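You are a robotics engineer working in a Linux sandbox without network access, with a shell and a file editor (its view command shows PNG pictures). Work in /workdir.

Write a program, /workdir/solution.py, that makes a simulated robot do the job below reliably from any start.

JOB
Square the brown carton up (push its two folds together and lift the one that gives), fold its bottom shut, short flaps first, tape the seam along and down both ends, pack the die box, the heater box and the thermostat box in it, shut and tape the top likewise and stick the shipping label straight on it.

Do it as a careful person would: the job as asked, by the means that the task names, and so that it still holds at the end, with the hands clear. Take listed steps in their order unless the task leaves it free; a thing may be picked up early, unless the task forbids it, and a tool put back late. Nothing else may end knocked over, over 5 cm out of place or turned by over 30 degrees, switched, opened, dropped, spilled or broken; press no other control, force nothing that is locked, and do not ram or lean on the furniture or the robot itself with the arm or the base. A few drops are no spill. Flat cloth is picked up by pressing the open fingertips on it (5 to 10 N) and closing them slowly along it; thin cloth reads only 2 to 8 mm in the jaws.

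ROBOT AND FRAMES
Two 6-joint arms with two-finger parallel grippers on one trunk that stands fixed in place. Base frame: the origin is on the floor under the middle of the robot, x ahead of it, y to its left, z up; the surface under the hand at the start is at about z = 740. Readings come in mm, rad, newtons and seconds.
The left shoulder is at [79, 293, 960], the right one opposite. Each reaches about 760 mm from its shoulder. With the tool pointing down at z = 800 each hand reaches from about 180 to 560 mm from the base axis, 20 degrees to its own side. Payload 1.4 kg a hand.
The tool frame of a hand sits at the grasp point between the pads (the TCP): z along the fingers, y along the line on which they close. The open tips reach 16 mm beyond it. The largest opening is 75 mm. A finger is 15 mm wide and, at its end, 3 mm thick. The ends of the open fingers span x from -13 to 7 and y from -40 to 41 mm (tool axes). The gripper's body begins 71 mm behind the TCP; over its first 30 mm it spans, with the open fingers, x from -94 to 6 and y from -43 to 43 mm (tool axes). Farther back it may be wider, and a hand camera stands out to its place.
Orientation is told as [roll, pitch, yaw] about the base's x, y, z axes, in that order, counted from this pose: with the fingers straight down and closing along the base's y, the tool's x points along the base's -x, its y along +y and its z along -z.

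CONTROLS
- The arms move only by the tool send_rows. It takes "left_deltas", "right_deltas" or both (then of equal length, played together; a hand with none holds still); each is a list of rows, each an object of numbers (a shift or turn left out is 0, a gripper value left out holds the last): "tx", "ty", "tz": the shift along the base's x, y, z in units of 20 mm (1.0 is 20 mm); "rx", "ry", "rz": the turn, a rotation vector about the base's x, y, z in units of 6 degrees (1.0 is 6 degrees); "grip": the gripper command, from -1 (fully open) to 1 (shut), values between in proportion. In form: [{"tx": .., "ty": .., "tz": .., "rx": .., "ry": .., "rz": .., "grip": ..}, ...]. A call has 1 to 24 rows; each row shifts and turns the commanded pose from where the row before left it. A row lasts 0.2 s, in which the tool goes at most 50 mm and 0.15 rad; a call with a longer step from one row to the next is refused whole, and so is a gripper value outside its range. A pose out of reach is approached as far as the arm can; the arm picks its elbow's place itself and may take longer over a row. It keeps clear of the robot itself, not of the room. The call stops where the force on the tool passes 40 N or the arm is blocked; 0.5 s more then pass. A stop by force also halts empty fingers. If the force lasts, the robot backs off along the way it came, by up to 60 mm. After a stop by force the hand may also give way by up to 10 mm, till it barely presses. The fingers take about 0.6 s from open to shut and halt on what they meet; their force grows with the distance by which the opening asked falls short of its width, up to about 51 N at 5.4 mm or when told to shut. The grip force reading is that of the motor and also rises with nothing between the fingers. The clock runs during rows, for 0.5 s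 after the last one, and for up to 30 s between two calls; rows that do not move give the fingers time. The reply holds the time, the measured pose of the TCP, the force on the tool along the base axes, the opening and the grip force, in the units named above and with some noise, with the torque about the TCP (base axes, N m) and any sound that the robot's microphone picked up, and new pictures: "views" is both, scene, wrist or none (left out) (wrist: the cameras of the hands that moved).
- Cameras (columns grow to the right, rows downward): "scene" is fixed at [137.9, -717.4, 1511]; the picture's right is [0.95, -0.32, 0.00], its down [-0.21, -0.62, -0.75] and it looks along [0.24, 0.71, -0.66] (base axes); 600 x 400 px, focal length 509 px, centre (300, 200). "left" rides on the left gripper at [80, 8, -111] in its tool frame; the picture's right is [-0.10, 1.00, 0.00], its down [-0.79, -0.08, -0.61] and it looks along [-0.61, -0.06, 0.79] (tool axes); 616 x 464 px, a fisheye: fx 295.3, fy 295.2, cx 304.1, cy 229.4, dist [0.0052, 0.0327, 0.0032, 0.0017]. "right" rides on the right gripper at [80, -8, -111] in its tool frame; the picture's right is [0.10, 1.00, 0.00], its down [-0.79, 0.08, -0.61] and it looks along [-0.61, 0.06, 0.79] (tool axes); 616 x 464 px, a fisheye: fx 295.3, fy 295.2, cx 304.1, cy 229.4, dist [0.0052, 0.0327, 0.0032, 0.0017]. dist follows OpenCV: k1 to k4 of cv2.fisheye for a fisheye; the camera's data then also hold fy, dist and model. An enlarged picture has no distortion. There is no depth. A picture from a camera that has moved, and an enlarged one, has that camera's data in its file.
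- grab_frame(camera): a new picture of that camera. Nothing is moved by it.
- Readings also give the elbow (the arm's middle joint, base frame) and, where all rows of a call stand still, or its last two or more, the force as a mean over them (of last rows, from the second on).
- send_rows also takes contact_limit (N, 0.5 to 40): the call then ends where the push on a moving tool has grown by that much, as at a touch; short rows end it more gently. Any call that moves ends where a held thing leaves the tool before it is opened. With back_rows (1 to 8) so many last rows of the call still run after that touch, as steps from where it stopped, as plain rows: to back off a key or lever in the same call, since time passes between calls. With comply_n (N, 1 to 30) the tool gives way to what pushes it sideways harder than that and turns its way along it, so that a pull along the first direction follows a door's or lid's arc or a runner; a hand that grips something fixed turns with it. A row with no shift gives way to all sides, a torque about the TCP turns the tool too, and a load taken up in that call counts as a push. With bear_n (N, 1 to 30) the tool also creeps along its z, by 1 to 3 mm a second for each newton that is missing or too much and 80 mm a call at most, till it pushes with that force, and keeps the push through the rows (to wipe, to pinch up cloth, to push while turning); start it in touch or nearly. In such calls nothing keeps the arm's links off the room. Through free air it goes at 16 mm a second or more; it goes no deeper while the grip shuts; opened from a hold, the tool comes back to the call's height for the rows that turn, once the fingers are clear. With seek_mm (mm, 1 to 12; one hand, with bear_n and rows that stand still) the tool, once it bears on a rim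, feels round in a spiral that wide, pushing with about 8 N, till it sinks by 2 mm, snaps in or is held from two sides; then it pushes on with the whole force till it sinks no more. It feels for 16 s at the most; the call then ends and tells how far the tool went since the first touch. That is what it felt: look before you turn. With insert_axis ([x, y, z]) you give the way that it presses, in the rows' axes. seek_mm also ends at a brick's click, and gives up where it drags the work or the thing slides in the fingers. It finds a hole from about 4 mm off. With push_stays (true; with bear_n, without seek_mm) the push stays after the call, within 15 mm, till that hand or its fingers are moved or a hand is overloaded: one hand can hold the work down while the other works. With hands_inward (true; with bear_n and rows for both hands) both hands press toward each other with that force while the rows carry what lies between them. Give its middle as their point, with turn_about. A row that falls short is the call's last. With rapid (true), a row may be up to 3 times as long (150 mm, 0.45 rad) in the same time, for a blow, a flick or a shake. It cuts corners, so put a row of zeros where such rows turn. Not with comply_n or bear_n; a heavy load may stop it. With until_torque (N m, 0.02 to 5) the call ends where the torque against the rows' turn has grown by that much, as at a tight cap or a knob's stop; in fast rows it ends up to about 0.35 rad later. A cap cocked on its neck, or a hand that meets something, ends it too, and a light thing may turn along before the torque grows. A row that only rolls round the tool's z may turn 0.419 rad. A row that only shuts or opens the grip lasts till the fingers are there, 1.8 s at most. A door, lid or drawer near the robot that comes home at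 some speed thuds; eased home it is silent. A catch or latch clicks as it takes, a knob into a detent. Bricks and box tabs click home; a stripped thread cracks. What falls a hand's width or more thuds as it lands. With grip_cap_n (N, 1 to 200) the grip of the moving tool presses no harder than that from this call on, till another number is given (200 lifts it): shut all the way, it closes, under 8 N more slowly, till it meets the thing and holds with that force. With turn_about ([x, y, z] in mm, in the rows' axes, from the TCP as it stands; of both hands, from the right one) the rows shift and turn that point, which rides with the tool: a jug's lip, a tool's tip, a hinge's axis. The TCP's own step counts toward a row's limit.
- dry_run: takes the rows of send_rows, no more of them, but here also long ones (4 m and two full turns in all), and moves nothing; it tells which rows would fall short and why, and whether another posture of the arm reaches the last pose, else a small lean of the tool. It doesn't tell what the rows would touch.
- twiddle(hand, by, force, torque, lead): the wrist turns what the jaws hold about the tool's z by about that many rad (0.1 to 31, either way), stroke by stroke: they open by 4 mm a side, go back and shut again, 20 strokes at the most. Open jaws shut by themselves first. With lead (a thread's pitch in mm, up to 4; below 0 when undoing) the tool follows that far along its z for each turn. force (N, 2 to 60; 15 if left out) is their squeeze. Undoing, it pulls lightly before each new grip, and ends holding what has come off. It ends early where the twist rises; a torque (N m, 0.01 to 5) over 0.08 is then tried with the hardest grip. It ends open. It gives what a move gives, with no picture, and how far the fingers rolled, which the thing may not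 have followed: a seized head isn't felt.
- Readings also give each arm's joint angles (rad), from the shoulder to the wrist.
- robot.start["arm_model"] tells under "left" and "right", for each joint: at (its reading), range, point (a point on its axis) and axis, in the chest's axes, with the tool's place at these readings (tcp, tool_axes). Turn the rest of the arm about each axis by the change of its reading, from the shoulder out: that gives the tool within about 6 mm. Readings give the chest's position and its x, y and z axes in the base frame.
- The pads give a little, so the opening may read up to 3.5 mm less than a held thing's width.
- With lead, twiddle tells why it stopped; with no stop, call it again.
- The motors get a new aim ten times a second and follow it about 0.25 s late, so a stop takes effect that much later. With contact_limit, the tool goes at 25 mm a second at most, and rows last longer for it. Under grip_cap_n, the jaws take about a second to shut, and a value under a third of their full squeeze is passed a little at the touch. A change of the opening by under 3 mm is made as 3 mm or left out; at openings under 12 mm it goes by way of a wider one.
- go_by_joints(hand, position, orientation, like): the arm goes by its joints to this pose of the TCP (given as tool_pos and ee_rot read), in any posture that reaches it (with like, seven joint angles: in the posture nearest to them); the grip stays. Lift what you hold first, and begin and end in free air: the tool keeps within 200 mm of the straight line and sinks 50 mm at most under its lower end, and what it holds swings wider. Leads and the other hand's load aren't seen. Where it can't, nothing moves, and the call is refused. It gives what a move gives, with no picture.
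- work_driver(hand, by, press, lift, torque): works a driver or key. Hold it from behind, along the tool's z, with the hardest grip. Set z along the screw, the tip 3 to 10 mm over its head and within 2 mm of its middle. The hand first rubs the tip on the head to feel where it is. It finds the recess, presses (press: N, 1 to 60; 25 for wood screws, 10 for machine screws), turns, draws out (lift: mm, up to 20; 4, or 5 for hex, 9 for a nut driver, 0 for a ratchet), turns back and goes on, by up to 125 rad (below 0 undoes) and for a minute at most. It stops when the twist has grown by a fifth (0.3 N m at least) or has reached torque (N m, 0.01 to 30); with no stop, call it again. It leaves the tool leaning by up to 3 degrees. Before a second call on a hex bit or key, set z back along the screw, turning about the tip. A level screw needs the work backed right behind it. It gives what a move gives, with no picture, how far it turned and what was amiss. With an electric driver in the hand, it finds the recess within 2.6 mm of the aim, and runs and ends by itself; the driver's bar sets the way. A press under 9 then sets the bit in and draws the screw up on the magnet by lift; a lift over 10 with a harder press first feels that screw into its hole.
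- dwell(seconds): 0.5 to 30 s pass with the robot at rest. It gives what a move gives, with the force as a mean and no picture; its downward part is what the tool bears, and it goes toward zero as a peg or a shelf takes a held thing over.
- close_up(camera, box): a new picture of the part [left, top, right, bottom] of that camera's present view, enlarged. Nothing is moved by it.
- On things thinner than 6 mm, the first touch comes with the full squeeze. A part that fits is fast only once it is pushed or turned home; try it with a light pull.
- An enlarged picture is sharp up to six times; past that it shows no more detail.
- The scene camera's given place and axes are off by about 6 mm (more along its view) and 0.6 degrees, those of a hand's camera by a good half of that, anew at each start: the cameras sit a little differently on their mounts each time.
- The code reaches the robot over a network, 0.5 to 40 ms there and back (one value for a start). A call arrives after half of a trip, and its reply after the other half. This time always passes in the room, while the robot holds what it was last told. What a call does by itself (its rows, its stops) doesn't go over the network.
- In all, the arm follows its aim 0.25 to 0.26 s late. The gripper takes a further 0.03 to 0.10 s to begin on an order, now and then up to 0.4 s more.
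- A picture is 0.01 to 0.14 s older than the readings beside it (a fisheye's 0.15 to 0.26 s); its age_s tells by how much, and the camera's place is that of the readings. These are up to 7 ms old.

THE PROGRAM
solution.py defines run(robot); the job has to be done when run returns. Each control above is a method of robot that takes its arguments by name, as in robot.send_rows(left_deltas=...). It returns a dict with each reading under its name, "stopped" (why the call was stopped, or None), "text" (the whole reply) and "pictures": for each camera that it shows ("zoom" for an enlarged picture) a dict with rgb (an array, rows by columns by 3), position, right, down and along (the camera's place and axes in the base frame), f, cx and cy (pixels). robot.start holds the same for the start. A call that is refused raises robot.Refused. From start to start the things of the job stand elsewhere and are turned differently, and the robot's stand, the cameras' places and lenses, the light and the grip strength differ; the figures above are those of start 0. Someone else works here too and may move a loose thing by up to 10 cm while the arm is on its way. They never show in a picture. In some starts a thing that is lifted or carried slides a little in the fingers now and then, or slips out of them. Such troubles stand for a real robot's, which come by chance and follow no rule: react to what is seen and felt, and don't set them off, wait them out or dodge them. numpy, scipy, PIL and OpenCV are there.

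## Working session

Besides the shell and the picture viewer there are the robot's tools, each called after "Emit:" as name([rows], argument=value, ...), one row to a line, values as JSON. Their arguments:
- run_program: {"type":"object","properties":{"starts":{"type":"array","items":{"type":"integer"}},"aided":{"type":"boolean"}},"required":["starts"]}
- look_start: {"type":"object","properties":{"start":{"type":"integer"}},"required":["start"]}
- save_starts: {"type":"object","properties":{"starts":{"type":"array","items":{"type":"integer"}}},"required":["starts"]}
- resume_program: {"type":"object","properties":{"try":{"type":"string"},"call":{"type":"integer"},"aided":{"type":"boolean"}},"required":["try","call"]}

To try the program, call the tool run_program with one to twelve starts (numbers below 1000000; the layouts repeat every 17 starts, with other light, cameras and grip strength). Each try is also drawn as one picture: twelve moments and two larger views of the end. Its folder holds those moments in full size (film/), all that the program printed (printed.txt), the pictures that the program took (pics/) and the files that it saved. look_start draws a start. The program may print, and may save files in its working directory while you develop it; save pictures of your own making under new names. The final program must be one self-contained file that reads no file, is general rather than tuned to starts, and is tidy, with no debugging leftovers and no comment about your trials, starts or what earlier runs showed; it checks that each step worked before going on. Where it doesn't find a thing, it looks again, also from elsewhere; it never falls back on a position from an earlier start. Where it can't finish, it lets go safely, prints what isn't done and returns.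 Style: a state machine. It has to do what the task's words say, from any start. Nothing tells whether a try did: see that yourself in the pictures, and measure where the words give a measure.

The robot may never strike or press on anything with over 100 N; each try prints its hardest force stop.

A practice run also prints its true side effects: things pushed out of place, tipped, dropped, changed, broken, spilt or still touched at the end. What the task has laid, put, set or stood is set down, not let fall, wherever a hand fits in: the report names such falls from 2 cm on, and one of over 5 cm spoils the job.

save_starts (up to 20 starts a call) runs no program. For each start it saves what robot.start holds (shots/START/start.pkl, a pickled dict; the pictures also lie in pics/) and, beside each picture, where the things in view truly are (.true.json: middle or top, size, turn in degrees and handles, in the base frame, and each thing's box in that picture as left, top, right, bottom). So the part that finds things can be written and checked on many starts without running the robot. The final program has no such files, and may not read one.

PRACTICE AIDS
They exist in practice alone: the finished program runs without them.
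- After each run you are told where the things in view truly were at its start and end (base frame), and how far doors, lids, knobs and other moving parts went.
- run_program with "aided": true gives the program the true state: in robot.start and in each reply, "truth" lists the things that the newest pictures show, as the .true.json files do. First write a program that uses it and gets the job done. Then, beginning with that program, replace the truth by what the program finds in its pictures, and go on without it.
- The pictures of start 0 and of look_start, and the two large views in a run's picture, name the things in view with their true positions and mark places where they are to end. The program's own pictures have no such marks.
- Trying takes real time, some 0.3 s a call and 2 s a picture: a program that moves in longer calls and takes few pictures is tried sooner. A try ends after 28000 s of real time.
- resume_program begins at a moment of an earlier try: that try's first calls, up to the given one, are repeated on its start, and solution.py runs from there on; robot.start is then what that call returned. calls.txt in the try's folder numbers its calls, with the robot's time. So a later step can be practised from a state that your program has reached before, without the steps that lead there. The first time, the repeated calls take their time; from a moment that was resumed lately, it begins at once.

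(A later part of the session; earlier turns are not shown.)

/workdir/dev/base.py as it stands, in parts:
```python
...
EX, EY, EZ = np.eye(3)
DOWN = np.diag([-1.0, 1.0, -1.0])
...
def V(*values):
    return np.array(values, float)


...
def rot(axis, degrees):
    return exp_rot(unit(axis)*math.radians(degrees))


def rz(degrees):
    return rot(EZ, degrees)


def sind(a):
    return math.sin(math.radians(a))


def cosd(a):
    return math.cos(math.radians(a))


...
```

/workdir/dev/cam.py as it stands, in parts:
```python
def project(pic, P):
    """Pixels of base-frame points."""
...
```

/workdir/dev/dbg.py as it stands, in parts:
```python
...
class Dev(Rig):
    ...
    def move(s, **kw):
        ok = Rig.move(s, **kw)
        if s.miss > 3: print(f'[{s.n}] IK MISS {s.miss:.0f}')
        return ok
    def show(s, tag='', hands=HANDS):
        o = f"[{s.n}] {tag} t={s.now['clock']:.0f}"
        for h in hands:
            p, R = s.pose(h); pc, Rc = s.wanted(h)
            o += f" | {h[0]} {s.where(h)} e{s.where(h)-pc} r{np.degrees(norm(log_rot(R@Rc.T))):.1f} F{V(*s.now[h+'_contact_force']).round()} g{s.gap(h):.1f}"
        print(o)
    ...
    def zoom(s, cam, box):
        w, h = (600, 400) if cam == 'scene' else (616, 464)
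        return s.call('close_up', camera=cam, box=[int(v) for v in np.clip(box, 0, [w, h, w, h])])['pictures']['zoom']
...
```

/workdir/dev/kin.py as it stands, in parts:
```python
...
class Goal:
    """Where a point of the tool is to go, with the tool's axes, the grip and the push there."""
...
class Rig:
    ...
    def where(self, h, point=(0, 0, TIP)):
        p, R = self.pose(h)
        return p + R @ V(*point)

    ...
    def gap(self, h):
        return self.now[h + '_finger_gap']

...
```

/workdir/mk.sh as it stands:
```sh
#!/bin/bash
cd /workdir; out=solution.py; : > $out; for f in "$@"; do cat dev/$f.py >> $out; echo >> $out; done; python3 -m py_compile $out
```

View /workdir/pics/m.png

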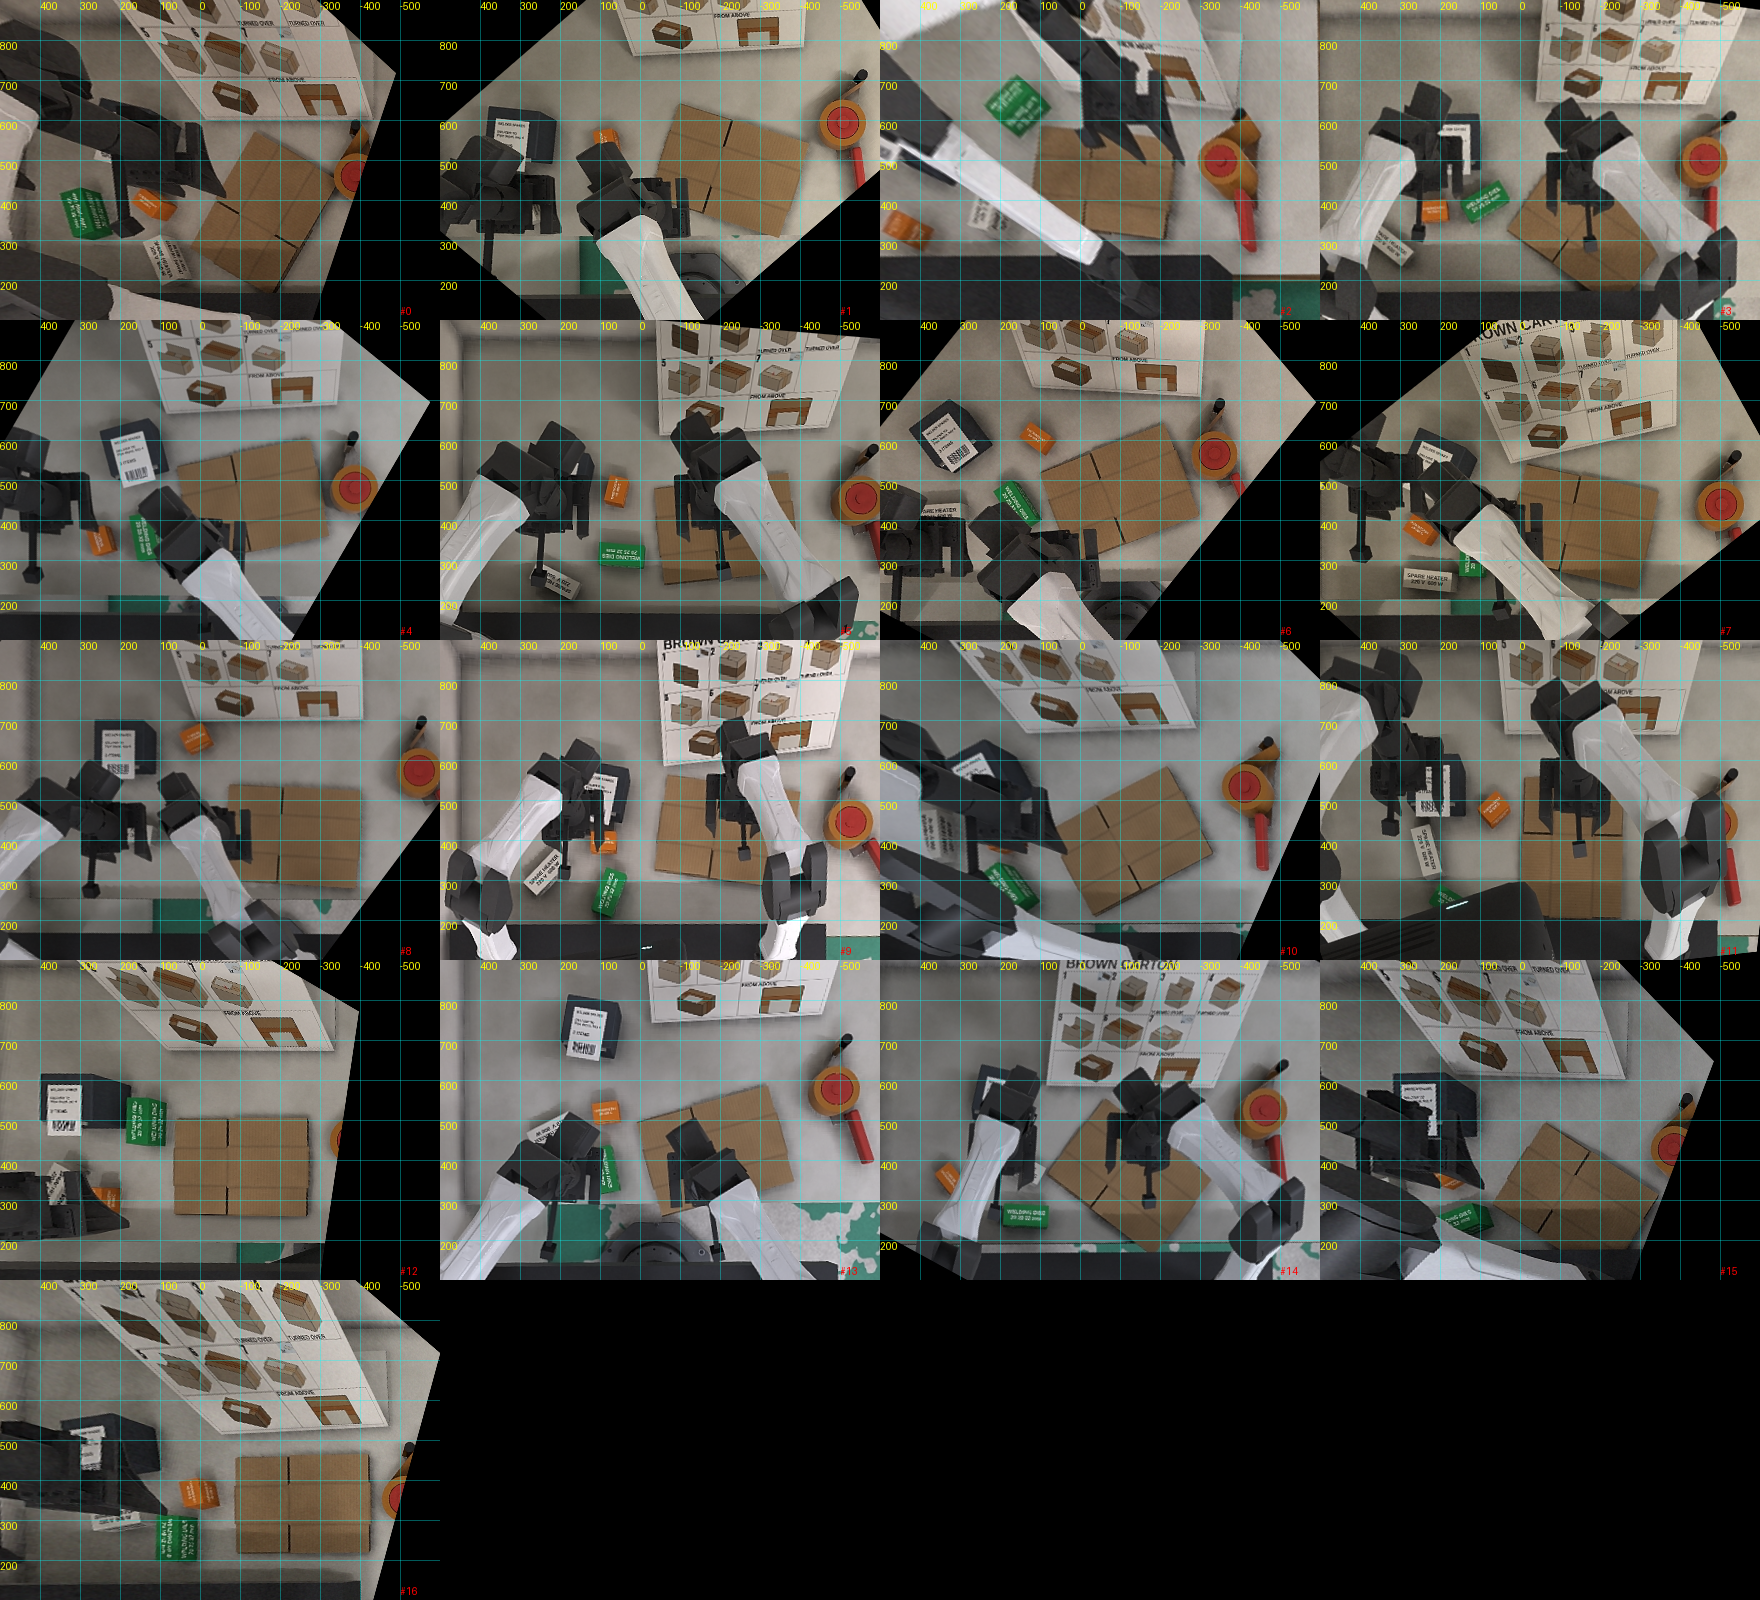

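```bash
cd /workdir
cat > dev/e8.py <<'EOF'
def gunR(n,t,phi):
    u=cosd(phi)*n+sind(phi)*t; v=sind(phi)*n-cosd(phi)*t
    return np.column_stack([u,v,np.cross(u,v)])
def run(robot):
    b = Dev(robot)
    g = b.T['red tape gun']; c = V(*g['centre']); G = rz(g['yaw'])
    gam=45
    Rg = rot(EY,-gam)@DOWN   # tool axes in gun frame
    gp = V(-62,-19,-4)
    roller = Rg.T@(V(141,-50,0)-gp)
    P=c+G@gp; O=(0,0,0)
    b.move(left=Goal(V(330,150,950),rot(EY,-20)@DOWN),right=Goal(P+90*EZ,G@Rg,-0.4,point=O),settle=3)
    b.move(right=Goal(P,point=O),speed=100,settle=2); b.show('at',['right'])
    b.move(right=Goal(grip=1),hold=4); b.show('grip',['right']); b.pic('right')
    b.arm['right'].load=(3.0,Rg.T@(V(30,0,0)-gp))
    b.move(right=Goal(P+150*EZ,point=O),speed=100); b.show('lift',['right']); b.pic('scene'); print(b.T['red tape gun'], b.now['right_ft_torque'])
    n=-EZ; t=-EX
    S=V(500,-150,753+12.5)
    def go(p,phi,push=None,**kw):
        b.move(right=Goal(p,gunR(n,t,phi)@Rg,push=push,point=roller),**kw)
        print(f'[{b.n}] roller',b.where('right',roller),'want',p,'F',b.now['right_contact_force'],'gap',b.gap('right'))
    def look(p):
        pic=robot.start['pictures']['scene']; uv=project(pic,p); b.zoom('scene',[uv[0]-105,uv[1]-70,uv[0]+105,uv[1]+70])
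    go(S+100*EZ,-35); look(S+50*EZ)
    go(S+20*EZ,-35,settle=2); look(S)
    go(S-5*EZ,-35,push=-4*EZ,speed=40); look(S)
    go(S-5*EZ+40*t,-35,push=-4*EZ,speed=40); look(S)
    go(S-5*EZ+100*t,-35,push=-4*EZ,speed=40); look(S+50*t)
    go(S+30*EZ+120*t,-35,speed=40); look(S+50*t)
    go(S+60*EZ+120*t,-35,speed=40); look(S+50*t)
    b.pic('scene')
EOF
./mk.sh base kin cam dbg e8
```

```text
(no output)
```

Emit:
run_program(starts=[10], aided=true)

```text
start 10: the program ran to its end; ended at 26 s after 27 calls; force stops 0; side effects: sc gun is still touched; picture: runs/014_start10/film.png
truly, at the start (base frame, mm): brown carton middle [368.0, -74.0, 742.0], turned -63.0 degrees; die box middle [282.0, 146.0, 760.0], turned -143.0 degrees; brown carton inside top [328.0, -94.0, 813.0], turned -63.0 degrees; heater box middle [409.0, 325.0, 758.0], turned 6.0 degrees; thermostat box middle [402.0, 158.0, 759.0], turned -73.0 degrees; shipping label middle [513.0, 164.0, 815.0], turned -62.0 degrees; brown carton left bottom flap middle [281.0, -85.0, 748.0], turned to 0.0 degrees (shut 90.0, open 0.0); brown carton front bottom flap middle [291.0, -114.0, 742.0], turned to 0.0 degrees (shut 90.0, open 0.0); brown carton left wall middle [354.0, -47.0, 748.0], turned to 2.0 degrees (shut 90.0, open 0.0); brown carton back bottom flap middle [356.0, -238.0, 751.0], turned to 0.0 degrees (shut 90.0, open 0.0); brown carton back wall middle [432.0, -198.0, 751.0], turned to 178.0 degrees (shut 90.0, open 0.0); brown carton left top flap middle [427.0, -9.0, 748.0], turned to 0.0 degrees (shut 90.0, open 0.0); brown carton front top flap middle [444.0, -34.0, 742.0], turned to 0.0 degrees (shut 90.0, open 0.0); brown carton back top flap middle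 [509.0, -158.0, 751.0], turned to 0.0 degrees (shut 90.0, open 0.0); label feeder middle [536.0, 176.0, 777.0], turned -62.0 degrees; red tape gun middle [476.0, -448.0, 769.0], turned 2.0 degrees
truly, at the end (base frame, mm): brown carton middle [368.0, -74.0, 742.0], turned -63.0 degrees; die box middle [282.0, 146.0, 760.0], turned -143.0 degrees; brown carton inside top [328.0, -94.0, 813.0], turned -63.0 degrees; heater box middle [409.0, 325.0, 758.0], turned 6.0 degrees; thermostat box middle [402.0, 158.0, 759.0], turned -73.0 degrees; shipping label middle [513.0, 164.0, 815.0], turned -62.0 degrees; red tape gun middle [334.0, -155.0, 960.0], turned -4.0 degrees; brown carton left bottom flap middle [281.0, -85.0, 748.0], turned to 0.0 degrees (shut 90.0, open 0.0); brown carton front bottom flap middle [291.0, -114.0, 742.0], turned to 0.0 degrees (shut 90.0, open 0.0); brown carton back bottom flap middle [356.0, -238.0, 751.0], turned to 0.0 degrees (shut 90.0, open 0.0); brown carton left wall middle [354.0, -47.0, 748.0], turned to 2.0 degrees (shut 90.0, open 0.0); label feeder middle [536.0, 176.0, 777.0], turned -62.0 degrees; brown carton left top flap middle [427.0, -9.0, 748.0], turned to 0.0 degrees (shut 90.0, open 0.0); brown carton right bottom flap middle [373.0, -263.0, 744.0], turned to 0.0 degrees (shut 90.0, open 0.0); brown carton back wall middle [432.0, -198.0, 751.0], turned to 178.0 degrees (shut 90.0, open 0.0); brown carton front top flap middle [444.0, -34.0, 742.0], turned to 0.1 degrees (shut 90.0, open 0.0)
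truly, parts that move: brown carton left bottom flap turns from 90 (shut) to 0 (open) degrees: 0 at the start, 0 to 0 on the way, 0 at the end; brown carton front bottom flap turns from 90 (shut) to 0 (open) degrees: 0 at the start, 0 to 0 on the way, 0 at the end; brown carton left wall turns from 90 (shut) to 0 (open) degrees: 2 at the start, 2 to 2 on the way, 2 at the end; brown carton back bottom flap turns from 90 (shut) to 0 (open) degrees: 0 at the start, 0 to 0 on the way, 0 at the end; brown carton back wall turns from 90 (shut) to 0 (open) degrees: 178 at the start, 178 to 178 on the way, 178 at the end; brown carton left top flap turns from 90 (shut) to 0 (open) degrees: 0 at the start, 0 to 0 on the way, 0 at the end; brown carton front top flap turns from 90 (shut) to 0 (open) degrees: 0 at the start, 0 to 0.1 on the way, 0.1 at the end; brown carton back top flap turns from 90 (shut) to 0 (open) degrees: 0 at the start, 0 to 0.5 on the way, 0.4 at the end
[6] at t=7 | r [ 425.9 -468.1  753.1] e[-0.1  0.6 -0.5] r0.4 F[ 2. -1. -1.] g52.9
[7] grip t=9 | r [ 424.9 -467.2  752.7] e[-1.1  1.6 -1. ] r0.7 F[2. 1. 1.] g21.8
[9] lift t=11 | r [ 424.6 -467.5  899.6] e[-1.4  1.3 -4.1] r0.5 F[-0.  0. -5.] g21.8
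{'name': 'red tape gun', 'centre': [474.0, -449.0, 914.0], 'size': [307.0, 125.0, 58.0], 'yaw': 1.0, 'tilt': 1, 'foot_top_z': [884.0, 944.0], 'handles': [[381.0, -467.0, 914.0]]} [-0.1, 0.31, -0.06]
[11] roller [ 491.4 -156.4  856.6] want [ 500.  -150.   865.5] F [3.6, -0.9, -3.0] gap 21.8
[15] roller [ 502.  -151.9  786. ] want [ 500.  -150.   785.5] F [1.0, -0.3, -4.5] gap 21.8
[17] roller [ 501.7 -148.8  766.1] want [ 500.  -150.   760.5] F [-0.2, -0.8, 2.8] gap 21.8
[19] roller [ 467.3 -147.6  768. ] want [ 460.  -150.   760.5] F [3.3, -0.8, -0.5] gap 21.8
[21] roller [ 402.7 -146.7  767.7] want [ 400.  -150.   760.5] F [2.8, -2.1, -0.1] gap 21.8
[23] roller [ 374.4 -152.2  793. ] want [ 380.  -150.   795.5] F [0.0, -0.3, -6.0] gap 21.8
[25] roller [ 373.3 -152.4  819.4] want [ 380.  -150.   825.5] F [0.8, 0.1, -6.5] gap 21.8
```

```bash
cd /workdir; ls; ls runs; ls runs/014_start10 runs/014_start10/pics
```

```text
__pycache__
dev
mk.sh
pics
runs
shots
solution.py
start0
tools
002_start9
003_start2
004_start10
005_start13
006_start12
007_start12
008_start12
009_start12
010_start10
011_start2
012_start2
013_start2
014_start10
runs/014_start10:
calls.txt
film
film.png
pics
printed.txt
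solution.py

runs/014_start10/pics:
000_left.json
000_left.png
000_right.json
000_right.png
000_scene.json
000_scene.png
009_right.json
009_right.png
012_scene.json
012_scene.png
014_zoom.json
014_zoom.png
019_zoom.json
019_zoom.png
021_zoom.json
021_zoom.png
023_zoom.json
023_zoom.png
026_zoom.json
026_zoom.png
028_zoom.json
028_zoom.png
030_zoom.json
030_zoom.png
031_scene.json
031_scene.png
```

```bash
cd /workdir; cat dev/base.py dev/kin.py dev/cam.py dev/dbg.py
```

```text
import math
import numpy as np
import cv2
from scipy.spatial.transform import Rotation

EX, EY, EZ = np.eye(3)
DOWN = np.diag([-1.0, 1.0, -1.0])
HANDS = ('left', 'right')
TABLE = 740.0
TIP = 16.0


def V(*values):
    return np.array(values, float)


def unit(v):
    return np.asarray(v, float)/np.linalg.norm(v)


def norm(v):
    return float(np.linalg.norm(v))


def exp_rot(v):
    return cv2.Rodrigues(np.asarray(v, float))[0]


def log_rot(R):
    v = V(R[2, 1] - R[1, 2], R[0, 2] - R[2, 0], R[1, 0] - R[0, 1])/2
    s, c = norm(v), (R[0, 0] + R[1, 1] + R[2, 2] - 1)/2
    if c < -0.95:
        return Rotation.from_matrix(R).as_rotvec()
    return v if s < 1e-9 else v*(math.atan2(s, c)/s)


def rot(axis, degrees):
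    return exp_rot(unit(axis)*math.radians(degrees))


def rz(degrees):
    return rot(EZ, degrees)


def sind(a):
    return math.sin(math.radians(a))


def cosd(a):
    return math.cos(math.radians(a))


def heading(v):
    return math.degrees(math.atan2(v[1], v[0]))


def wrap(a, period=360.0):
    return (a + period/2) % period - period/2


def frame(z, y=None, x=None):
    """Tool axes from the fingers' direction and a wish for the y or the x axis."""
    z = unit(z)
    x = unit(np.cross(y, z)) if y is not None else unit(np.asarray(x, float) - z*np.dot(x, z))
    return np.column_stack([x, np.cross(z, x), z])


class Trouble(Exception):
    """A step did not work."""
class Arm:
    """Kinematics of one arm, and what it takes to make its soft joints arrive."""
    JOINTS = [0, 1, 3, 4, 5, 6]
    STIFFNESS = V(80, 80, 80, 10, 10, 10)
    FRICTION = V(6, 24, 20, 24, 14, 14)*1e-3

    def __init__(self, model, chest):
        self.at = V(*model['at'])[self.JOINTS]
        self.range = np.array(model['range'])[self.JOINTS]
        self.points = np.array(model['point'])[self.JOINTS] + chest
        self.axes = np.array([unit(model['axis'][j]) for j in self.JOINTS])
        self.tcp = V(*model['tcp']) + chest
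        u, _, vt = np.linalg.svd(np.array(model['tool_axes']).T)
        self.tool = u @ vt
        self.base = self.points[0]
        self.lag = {1: self.FRICTION.copy(), -1: -self.FRICTION}
        self.side = np.zeros(6)
        self.q = self.at.copy()
        self.sent = self.fk(self.q)[:2]
        self.effort = np.zeros(6)
        self.load = None

    def fk(self, q):
        R, t = np.eye(3), np.zeros(3)
        points, axes = np.empty((6, 3)), np.empty((6, 3))
        for i in range(6):
            points[i], axes[i] = R @ self.points[i] + t, R @ self.axes[i]
            R = R @ exp_rot(self.axes[i]*(q[i] - self.at[i]))
            t = points[i] - R @ self.points[i]
        return R @ self.tcp + t, R @ self.tool, points, axes

    @staticmethod
    def levers(point, points, axes):
        d = point - points
        return axes[:, [1, 2, 0]]*d[:, [2, 0, 1]] - axes[:, [2, 0, 1]]*d[:, [1, 2, 0]]

    def ik(self, p, R, q=None, margin=0.04, steps=30):
        """Joint angles nearest to q for this pose, and how far (mm) they miss it."""
        q = np.array(self.at if q is None else q)
        low, high = self.range[:, 0] + margin, self.range[:, 1] - margin
        for _ in range(steps):
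            at, axes_now, points, axes = self.fk(q)
            e = np.concatenate([(p - at)/150, log_rot(R @ axes_now.T)])
            if norm(e) < 5e-4:
                break
            J = np.vstack([self.levers(at, points, axes).T/150, axes.T])
            dq = J.T @ np.linalg.solve(J @ J.T + 2e-3*np.eye(6), e)
            held = ((q <= low) & (dq < 0)) | ((q >= high) & (dq > 0))
            if held.any():
                J[:, held] = 0
                dq = J.T @ np.linalg.solve(J @ J.T + 2e-2*np.eye(6), e)
            q = np.clip(q + dq*min(1.0, 0.4/(np.abs(dq).max() + 1e-9)), low, high)
        return q, 150*norm(e)

    def bend(self, q, force, point):
        """How far the joints must be wound up to exert this force at a point (tool axes)."""
        p, R, points, axes = self.fk(q)
        torque = self.levers(p + R @ point, points, axes) @ force/1000
        if self.load is not None:
            weight, centre = self.load
            torque = torque + self.levers(p + R @ centre, points, axes)[:, 2]*weight/1000
        return torque/self.STIFFNESS

    def aim(self, q, effort):
        """The pose to command so that the joints come to q."""
        self.side = np.clip(self.side + (q - self.q)/0.004, -1, 1)
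        self.q, self.effort = q, effort
        share = (self.side + 1)/2
        lag = share*self.lag[1] + (1 - share)*self.lag[-1]
        return self.fk(np.clip(q + lag + effort, self.range[:, 0] + 0.004, self.range[:, 1] - 0.004))[:2]


class Goal:
    """Where a point of the tool is to go, with the tool's axes, the grip and the push there."""

    def __init__(self, at=None, R=None, grip=None, push=None, point=(0, 0, TIP), q=None):
        self.at, self.R, self.grip, self.q = at, R, grip, q
        self.push = np.zeros(3) if push is None else np.asarray(push, float)
        self.point = np.asarray(point, float)


class Rig:
    """Both arms: turns goals into rows and keeps the readings."""

    def __init__(self, robot):
        self.robot = robot
        self.now = robot.start
        chest = V(*robot.start['chest position'])
        self.arm = {h: Arm(robot.start['arm_model'][h], chest) for h in HANDS}
        for h in HANDS:
            self.take_over(h)

    def call(self, name, **arguments):
        reply = getattr(self.robot, name)(**arguments)
        if 'left_tool_pos' in reply:
            self.now = reply
        return reply

    def pose(self, h):
        return V(*self.now[h + '_tool_pos']), Rotation.from_euler('xyz', self.now[h + '_ee_rot']).as_matrix() @ DOWN

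    def where(self, h, point=(0, 0, TIP)):
        p, R = self.pose(h)
        return p + R @ V(*point)

    def wanted(self, h, point=(0, 0, TIP)):
        p, R = self.arm[h].fk(self.arm[h].q)[:2]
        return p + R @ V(*point), R

    def joints(self, h):
        return self.arm[h].ik(*self.pose(h), V(*self.now[h + '_joint angles'])[Arm.JOINTS], margin=-0.2, steps=3)[0]

    def gap(self, h):
        return self.now[h + '_finger_gap']

    def take_over(self, h):
        """Goes on from the measured pose, as the robot does after a stop."""
        arm = self.arm[h]
        arm.q, arm.sent, arm.side, arm.effort = self.joints(h), self.pose(h), np.zeros(6), np.zeros(6)

    def leg(self, h, goal, speed, turn):
        """Number of rows to a goal, and the joints as a function of the share of the way."""
        arm = self.arm[h]
        q0 = arm.q
        p0, R0 = self.wanted(h, goal.point)
        if goal.q is not None:
            p, R = arm.fk(goal.q)[:2]
            far = max(norm(p + R @ goal.point - p0)/speed, math.degrees(np.abs(goal.q - q0).max())/turn)
            return far/0.2, lambda s: q0 + s*(goal.q - q0)
        shift = np.zeros(3) if goal.at is None else goal.at - p0
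        swing = np.zeros(3) if goal.R is None else log_rot(goal.R @ R0.T)

        def joints(s):
            R = exp_rot(s*swing) @ R0
            q, miss = arm.ik(p0 + s*shift - R @ goal.point, R, arm.q)
            self.miss = max(self.miss, miss)
            return q
        return max(norm(shift)/speed, math.degrees(norm(swing))/turn)/0.2, joints

    def move(self, speed=200, turn=40, hold=0, settle=0, **ways):
        """Moves the named hands through their goals, in step; False if the robot stopped."""
        ways = {h: w if isinstance(w, list) else [w] for h, w in ways.items() if w}
        rows = {h: [] for h in ways}
        self.miss = 0.0
        for k in range(max(map(len, ways.values()))):
            goals = {h: w[min(k, len(w) - 1)] for h, w in ways.items()}
            legs = {h: self.leg(h, g, speed, turn) for h, g in goals.items()}
            count = max(1, math.ceil(max(leg[0] for leg in legs.values()) - 0.05))
            effort = {h: self.arm[h].effort for h in ways}
            for i in range(1, count + 1):
                aims = {}
                for h, g in goals.items():
                    arm, s = self.arm[h], i/count
                    q = legs[h][1](s)
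                    aims[h] = arm.aim(q, (1 - s)*effort[h] + s*arm.bend(q, g.push, g.point))
                self.add_rows(rows, aims, {h: g.grip for h, g in goals.items()})
        for h in rows:
            rows[h] += [{'tx': 0.0}]*hold
        if not self.send(rows):
            return False
        if settle:
            self.settle(list(ways), settle)
        return True

    def add_rows(self, rows, aims, grips):
        steps = {h: np.concatenate([(p - self.arm[h].sent[0])/20, np.degrees(log_rot(R @ self.arm[h].sent[1].T))/6])
                 for h, (p, R) in aims.items()}
        parts = math.ceil(max(max(norm(s[:3])/2.48, norm(s[3:])/1.42, 1e-6) for s in steps.values()))
        for h, step in steps.items():
            row = dict(zip(('tx', 'ty', 'tz', 'rx', 'ry', 'rz'), map(float, step/parts)))
            if grips.get(h) is not None:
                row['grip'] = float(grips[h])
            rows[h] += [row]*parts
            self.arm[h].sent = aims[h]

    def send(self, rows):
        for i in range(0, len(next(iter(rows.values()))), 24):
            reply = self.call('send_rows', **{h + '_deltas': r[i:i + 24] for h, r in rows.items()})
            if reply['stopped']:
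                for h in rows:
                    self.take_over(h)
                return False
        return True

    def settle(self, hands, within=1.5):
        """In free air: learns the joints' lag from what is left over, and makes up for it."""
        for _ in range(3):
            aims = {}
            for h in hands:
                arm = self.arm[h]
                q, there = arm.q, self.joints(h)
                error = q - there
                for side in (1, -1):
                    arm.lag[side] = arm.lag[side] + np.where(arm.side*side > 0.95, np.clip(error, -0.02, 0.02), 0)*0.8
                    arm.lag[side] = np.clip(arm.lag[side], side*arm.FRICTION - 0.03, side*arm.FRICTION + 0.03)
                if norm(self.where(h) - self.wanted(h)[0]) > within:
                    arm.side = np.where(np.abs(error) > 0.002, np.sign(error), arm.side*0.5)
                    aims[h] = arm.aim(q, arm.effort)
            if not aims:
                return
            rows = {h: [] for h in aims}
            self.add_rows(rows, aims, {})
            self.send(rows)
            hands = list(aims)
def project(pic, P):
    """Pixels of base-frame points."""
    d = np.asarray(P, float) - pic['position']
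    x, y, z = d @ pic['right'], d @ pic['down'], d @ pic['along']
    if pic.get('model') == 'fisheye':
        r = np.hypot(x, y) + 1e-9
        t = np.arctan2(r, z); k = pic['dist']
        s = t*(1 + k[0]*t**2 + k[1]*t**4 + k[2]*t**6 + k[3]*t**8)/r
        return np.stack([pic['cx'] + pic['f']*x*s, pic['cy'] + pic['fy']*y*s], -1)
    z = np.maximum(z, 1e-3)
    return np.stack([pic['cx'] + pic['f']*x/z, pic['cy'] + pic['f']*y/z], -1)

def rays(pic, uv):
    uv = np.asarray(uv, float)
    x = (uv[..., 0]-pic['cx'])/pic['f']; y = (uv[..., 1]-pic['cy'])/pic.get('fy', pic['f'])
    z = np.ones_like(x)
    if pic.get('model') == 'fisheye':
        r = np.hypot(x, y) + 1e-9; t = r.copy(); k = pic['dist']
        for _ in range(8):
            t = t - (t*(1 + k[0]*t**2 + k[1]*t**4 + k[2]*t**6 + k[3]*t**8) - r)/(1 + 3*k[0]*t**2 + 5*k[1]*t**4 + 7*k[2]*t**6 + 9*k[3]*t**8)
        x, y, z = x*np.sin(t)/r, y*np.sin(t)/r, np.cos(t)
    d = x[..., None]*pic['right'] + y[..., None]*pic['down'] + z[..., None]*pic['along']
    return d/np.linalg.norm(d, axis=-1, keepdims=True)

def on_plane(pic, uv, z):
    d = rays(pic, uv)
    return pic['position'] + d*((z - pic['position'][2])/d[..., 2])[..., None]

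def rectify(pic, origin, ax, ay, nx, ny, step, img=None):
    """Picture of the plane origin + i*step*ax + j*step*ay."""
    i, j = np.meshgrid(np.arange(nx), np.arange(ny))
    P = origin + step*(i[..., None]*ax + j[..., None]*ay)
    uv = (project(pic, P) - 0.5).astype(np.float32)
    return cv2.remap(pic['rgb'] if img is None else img, uv[..., 0], uv[..., 1], cv2.INTER_LINEAR)
np.set_printoptions(precision=1, suppress=True, linewidth=200)
class Dev(Rig):
    def __init__(s, robot):
        s.T = {}; s.newest = []; s.n = 0
        s.note(robot.start); Rig.__init__(s, robot)
    def note(s, r):
        if r.get('truth'):
            s.newest = r['truth']
            for t in r['truth']: s.T[t['name'].replace('brown carton ', '')] = t
    def call(s, name, **kw):
        s.n += 1
        r = Rig.call(s, name, **kw); s.note(r)
        if r.get('stopped'): print(f'[{s.n}] STOPPED', r['stopped'])
        extra = [l for l in r['text'].split('\n') if not l.startswith(('left_','right_','clock','chest','left joints','right joints','stopped','truth','stops so far'))]
        if extra and name=='send_rows': print(f'[{s.n}] TEXT', extra)
        return r
    def move(s, **kw):
        ok = Rig.move(s, **kw)
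        if s.miss > 3: print(f'[{s.n}] IK MISS {s.miss:.0f}')
        return ok
    def show(s, tag='', hands=HANDS):
        o = f"[{s.n}] {tag} t={s.now['clock']:.0f}"
        for h in hands:
            p, R = s.pose(h); pc, Rc = s.wanted(h)
            o += f" | {h[0]} {s.where(h)} e{s.where(h)-pc} r{np.degrees(norm(log_rot(R@Rc.T))):.1f} F{V(*s.now[h+'_contact_force']).round()} g{s.gap(h):.1f}"
        print(o)
    def pic(s, cam):
        return s.call('grab_frame', camera=cam)['pictures'][cam]
    def zoom(s, cam, box):
        w, h = (600, 400) if cam == 'scene' else (616, 464)
        return s.call('close_up', camera=cam, box=[int(v) for v in np.clip(box, 0, [w, h, w, h])])['pictures']['zoom']
def cstate(b, tag='', cam=None, walls=False):
    if cam: b.pic(cam)
    T = b.T; o = []
    names = {t['name'].replace('brown carton ', '') for t in b.newest}
    if 'brown carton' in names: t = T['brown carton']; o.append(f"C{t['centre']} yaw{t['yaw']} tilt{t['tilt']}")
    if 'inside' in names and 'brown carton' not in names: t = T['inside']; o.append(f"in{t['top']} yaw{t['yaw']}")
    for n in sorted(names):
        t = T[n]
        if 'now' in t and (not walls or 'wall' in n): o.append(''.join(w[0] if w!='back' else 'k' for w in n.split()[:2])+f"={t['now']:.0f}")
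    print(f'[{b.n}]', tag, ' '.join(o))
```

```bash
cd /workdir; cat dev/e6.py dev/e8.py; cat tools/env.py tools/mont.py; cat mk.sh
```

```text
def run(robot):
    b = Dev(robot)
    b.pic('scene')
    c = b.T['brown carton']; C = V(*c['centre']); C[2]=740; u = rz(c['yaw'])@EX; v = rz(c['yaw'])@EY
    R0 = rz(c['yaw']+90)@DOWN
    RL = rot(v,-28)@R0; RR = rot(v,25)@R0
    L = C - 100*u; Rr = C + 240*u; hl=4; hr=9
    b.move(left=Goal(L-12*u+30*EZ,RL,1), right=Goal(Rr+12*u+30*EZ,RR,1),settle=3)
    b.move(left=Goal(L-12*u-2*EZ), right=Goal(Rr+12*u-2*EZ),speed=80); b.show('down')
    zl=b.where('left')[2]-740; zr=b.where('right')[2]-740
    b.move(left=Goal(L-8*u+(zl+hl)*EZ), right=Goal(Rr+8*u+(zr+hr)*EZ),speed=40,settle=0.7); b.show('near')
    b.move(left=Goal(L+(zl+hl)*EZ,push=2*u), right=Goal(Rr+(zr+hr)*EZ,push=-2*u),speed=40); b.show('touch')
    F=16
    b.move(left=[Goal(push=F*u*k/4) for k in (2,3,4)], right=[Goal(push=(-F*u+0.4*EZ)*k/4) for k in (2,3,4)],speed=50); b.show('push')
    H = C+100*u+(zr+4)*EZ
    for a,F in ((8,16),(15,8),(25,4),(40,3),(55,2),(70,2),(85,2),(100,2),(115,2)):
        P = H+140*(cosd(a)*u+sind(a)*EZ); d=unit(P-L)
        b.move(left=Goal(R=rot(v,-max(28,a-45))@R0,push=F*d), right=Goal(P,rot(v,25+max(0,a-40)*0.3)@R0,push=-F*d),speed=60); b.show(f'a{a}')
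        cstate(b,cam='scene',walls=True)
    for a in (100,85,70,55,40):
        P = H+140*(cosd(a)*u+sind(a)*EZ)
        b.move(right=Goal(P),speed=60); b.show(f'a{a}',['right'])
        cstate(b,cam='scene',walls=True)
def gunR(n,t,phi):
    u=cosd(phi)*n+sind(phi)*t; v=sind(phi)*n-cosd(phi)*t
    return np.column_stack([u,v,np.cross(u,v)])
def run(robot):
    b = Dev(robot)
    g = b.T['red tape gun']; c = V(*g['centre']); G = rz(g['yaw'])
    gam=45
    Rg = rot(EY,-gam)@DOWN   # tool axes in gun frame
    gp = V(-62,-19,-4)
    roller = Rg.T@(V(141,-50,0)-gp)
    P=c+G@gp; O=(0,0,0)
    b.move(left=Goal(V(330,150,950),rot(EY,-20)@DOWN),right=Goal(P+90*EZ,G@Rg,-0.4,point=O),settle=3)
    b.move(right=Goal(P,point=O),speed=100,settle=2); b.show('at',['right'])
    b.move(right=Goal(grip=1),hold=4); b.show('grip',['right']); b.pic('right')
    b.arm['right'].load=(3.0,Rg.T@(V(30,0,0)-gp))
    b.move(right=Goal(P+150*EZ,point=O),speed=100); b.show('lift',['right']); b.pic('scene'); print(b.T['red tape gun'], b.now['right_ft_torque'])
    n=-EZ; t=-EX
    S=V(500,-150,753+12.5)
    def go(p,phi,push=None,**kw):
        b.move(right=Goal(p,gunR(n,t,phi)@Rg,push=push,point=roller),**kw)
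        print(f'[{b.n}] roller',b.where('right',roller),'want',p,'F',b.now['right_contact_force'],'gap',b.gap('right'))
    def look(p):
        pic=robot.start['pictures']['scene']; uv=project(pic,p); b.zoom('scene',[uv[0]-105,uv[1]-70,uv[0]+105,uv[1]+70])
    go(S+100*EZ,-35); look(S+50*EZ)
    go(S+20*EZ,-35,settle=2); look(S)
    go(S-5*EZ,-35,push=-4*EZ,speed=40); look(S)
    go(S-5*EZ+40*t,-35,push=-4*EZ,speed=40); look(S)
    go(S-5*EZ+100*t,-35,push=-4*EZ,speed=40); look(S+50*t)
    go(S+30*EZ+120*t,-35,speed=40); look(S+50*t)
    go(S+60*EZ+120*t,-35,speed=40); look(S+50*t)
    b.pic('scene')
import pickle, sys
sys.path.insert(0,'/workdir')
exec(open('/workdir/dev/base.py').read()); exec(open('/workdir/dev/kin.py').read())
st=pickle.load(open('/workdir/shots/0/start.pkl','rb'))
ARM={h:Arm(st['arm_model'][h],V(*st['chest position'])) for h in ('left','right')}
exec(open('/workdir/dev/cam.py').read())
import json
from PIL import Image, ImageDraw
def load(f):
    f=f.replace('.png','').replace('.json','')
    d=json.load(open(f+'.json'))
    for k in ('position','right','down','along','dist'):
        if k in d: d[k]=np.array(d[k],float)
    d['rgb']=np.array(Image.open(f+'.png').convert('RGB'))
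    return d
def truth(s):
    th={}
    for c in ['scene','left','right']:
        for t in json.load(open(f'/workdir/shots/{s}/pics/000_{c}.true.json'))['things']:
            th[t['name'].replace('brown carton ','')]=t
    return th
def grid(im,x0,y0,step,sy=1,every=20):
    im=Image.fromarray(im); d=ImageDraw.Draw(im,'RGBA')
    for x in range(int(np.ceil(x0/every))*every,int(x0+im.width*step),every):
        d.line([((x-x0)/step,0),((x-x0)/step,im.height)],fill=(0,255,255,70)); d.text(((x-x0)/step+1,0),str(x),fill=(255,255,0))
    for k in range(-50,50):
        y=k*every; r=(y-y0)*sy/step
        if 0<=r<im.height: d.line([(0,r),(im.width,r)],fill=(0,255,255,70)); d.text((0,r),str(y),fill=(255,255,0))
    return np.array(im)
#!/usr/bin/env python3
import sys
from PIL import Image, ImageDraw
# usage: mont.py out cols width files...
out=sys.argv[1]; cols=int(sys.argv[2]); w=int(sys.argv[3]); fs=sys.argv[4:]
ims=[Image.open(f).convert('RGB') for f in fs]
ims=[i.resize((w,int(i.height*w/i.width)),Image.LANCZOS) for i in ims]
h=max(i.height for i in ims)
rows=(len(ims)+cols-1)//cols
W=Image.new('RGB',(cols*w,rows*h))
for k,(i,f) in enumerate(zip(ims,fs)):
    d=ImageDraw.Draw(i); d.rectangle([0,0,150,12],fill=(0,0,0)); d.text((2,0),f.split('/')[-1][:-4],fill=(255,255,0))
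    W.paste(i,((k%cols)*w,(k//cols)*h))
W.save(out)
#!/bin/bash
cd /workdir; out=solution.py; : > $out; for f in "$@"; do cat dev/$f.py >> $out; echo >> $out; done; python3 -m py_compile $out
```

```bash
cd /workdir; cat runs/014_start10/printed.txt; python3 tools/mont.py /tmp/m.png 2 700 runs/014_start10/pics/019_zoom.png runs/014_start10/pics/021_zoom.png runs/014_start10/pics/023_zoom.png runs/014_start10/pics/026_zoom.png runs/014_start10/pics/028_zoom.png runs/014_start10/pics/030_zoom.png; nproc; free -g
```

```text
[6] at t=7 | r [ 425.9 -468.1  753.1] e[-0.1  0.6 -0.5] r0.4 F[ 2. -1. -1.] g52.9
[7] grip t=9 | r [ 424.9 -467.2  752.7] e[-1.1  1.6 -1. ] r0.7 F[2. 1. 1.] g21.8
[9] lift t=11 | r [ 424.6 -467.5  899.6] e[-1.4  1.3 -4.1] r0.5 F[-0.  0. -5.] g21.8
{'name': 'red tape gun', 'centre': [474.0, -449.0, 914.0], 'size': [307.0, 125.0, 58.0], 'yaw': 1.0, 'tilt': 1, 'foot_top_z': [884.0, 944.0], 'handles': [[381.0, -467.0, 914.0]]} [-0.1, 0.31, -0.06]
[11] roller [ 491.4 -156.4  856.6] want [ 500.  -150.   865.5] F [3.6, -0.9, -3.0] gap 21.8
[15] roller [ 502.  -151.9  786. ] want [ 500.  -150.   785.5] F [1.0, -0.3, -4.5] gap 21.8
[17] roller [ 501.7 -148.8  766.1] want [ 500.  -150.   760.5] F [-0.2, -0.8, 2.8] gap 21.8
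[19] roller [ 467.3 -147.6  768. ] want [ 460.  -150.   760.5] F [3.3, -0.8, -0.5] gap 21.8
[21] roller [ 402.7 -146.7  767.7] want [ 400.  -150.   760.5] F [2.8, -2.1, -0.1] gap 21.8
[23] roller [ 374.4 -152.2  793. ] want [ 380.  -150.   795.5] F [0.0, -0.3, -6.0] gap 21.8
[25] roller [ 373.3 -152.4  819.4] want [ 380.  -150.   825.5] F [0.8, 0.1, -6.5] gap 21.8
2
               total        used        free      shared  buff/cache   available
Mem:               3           0           3           0           0           3
Swap:              0           0           0
```

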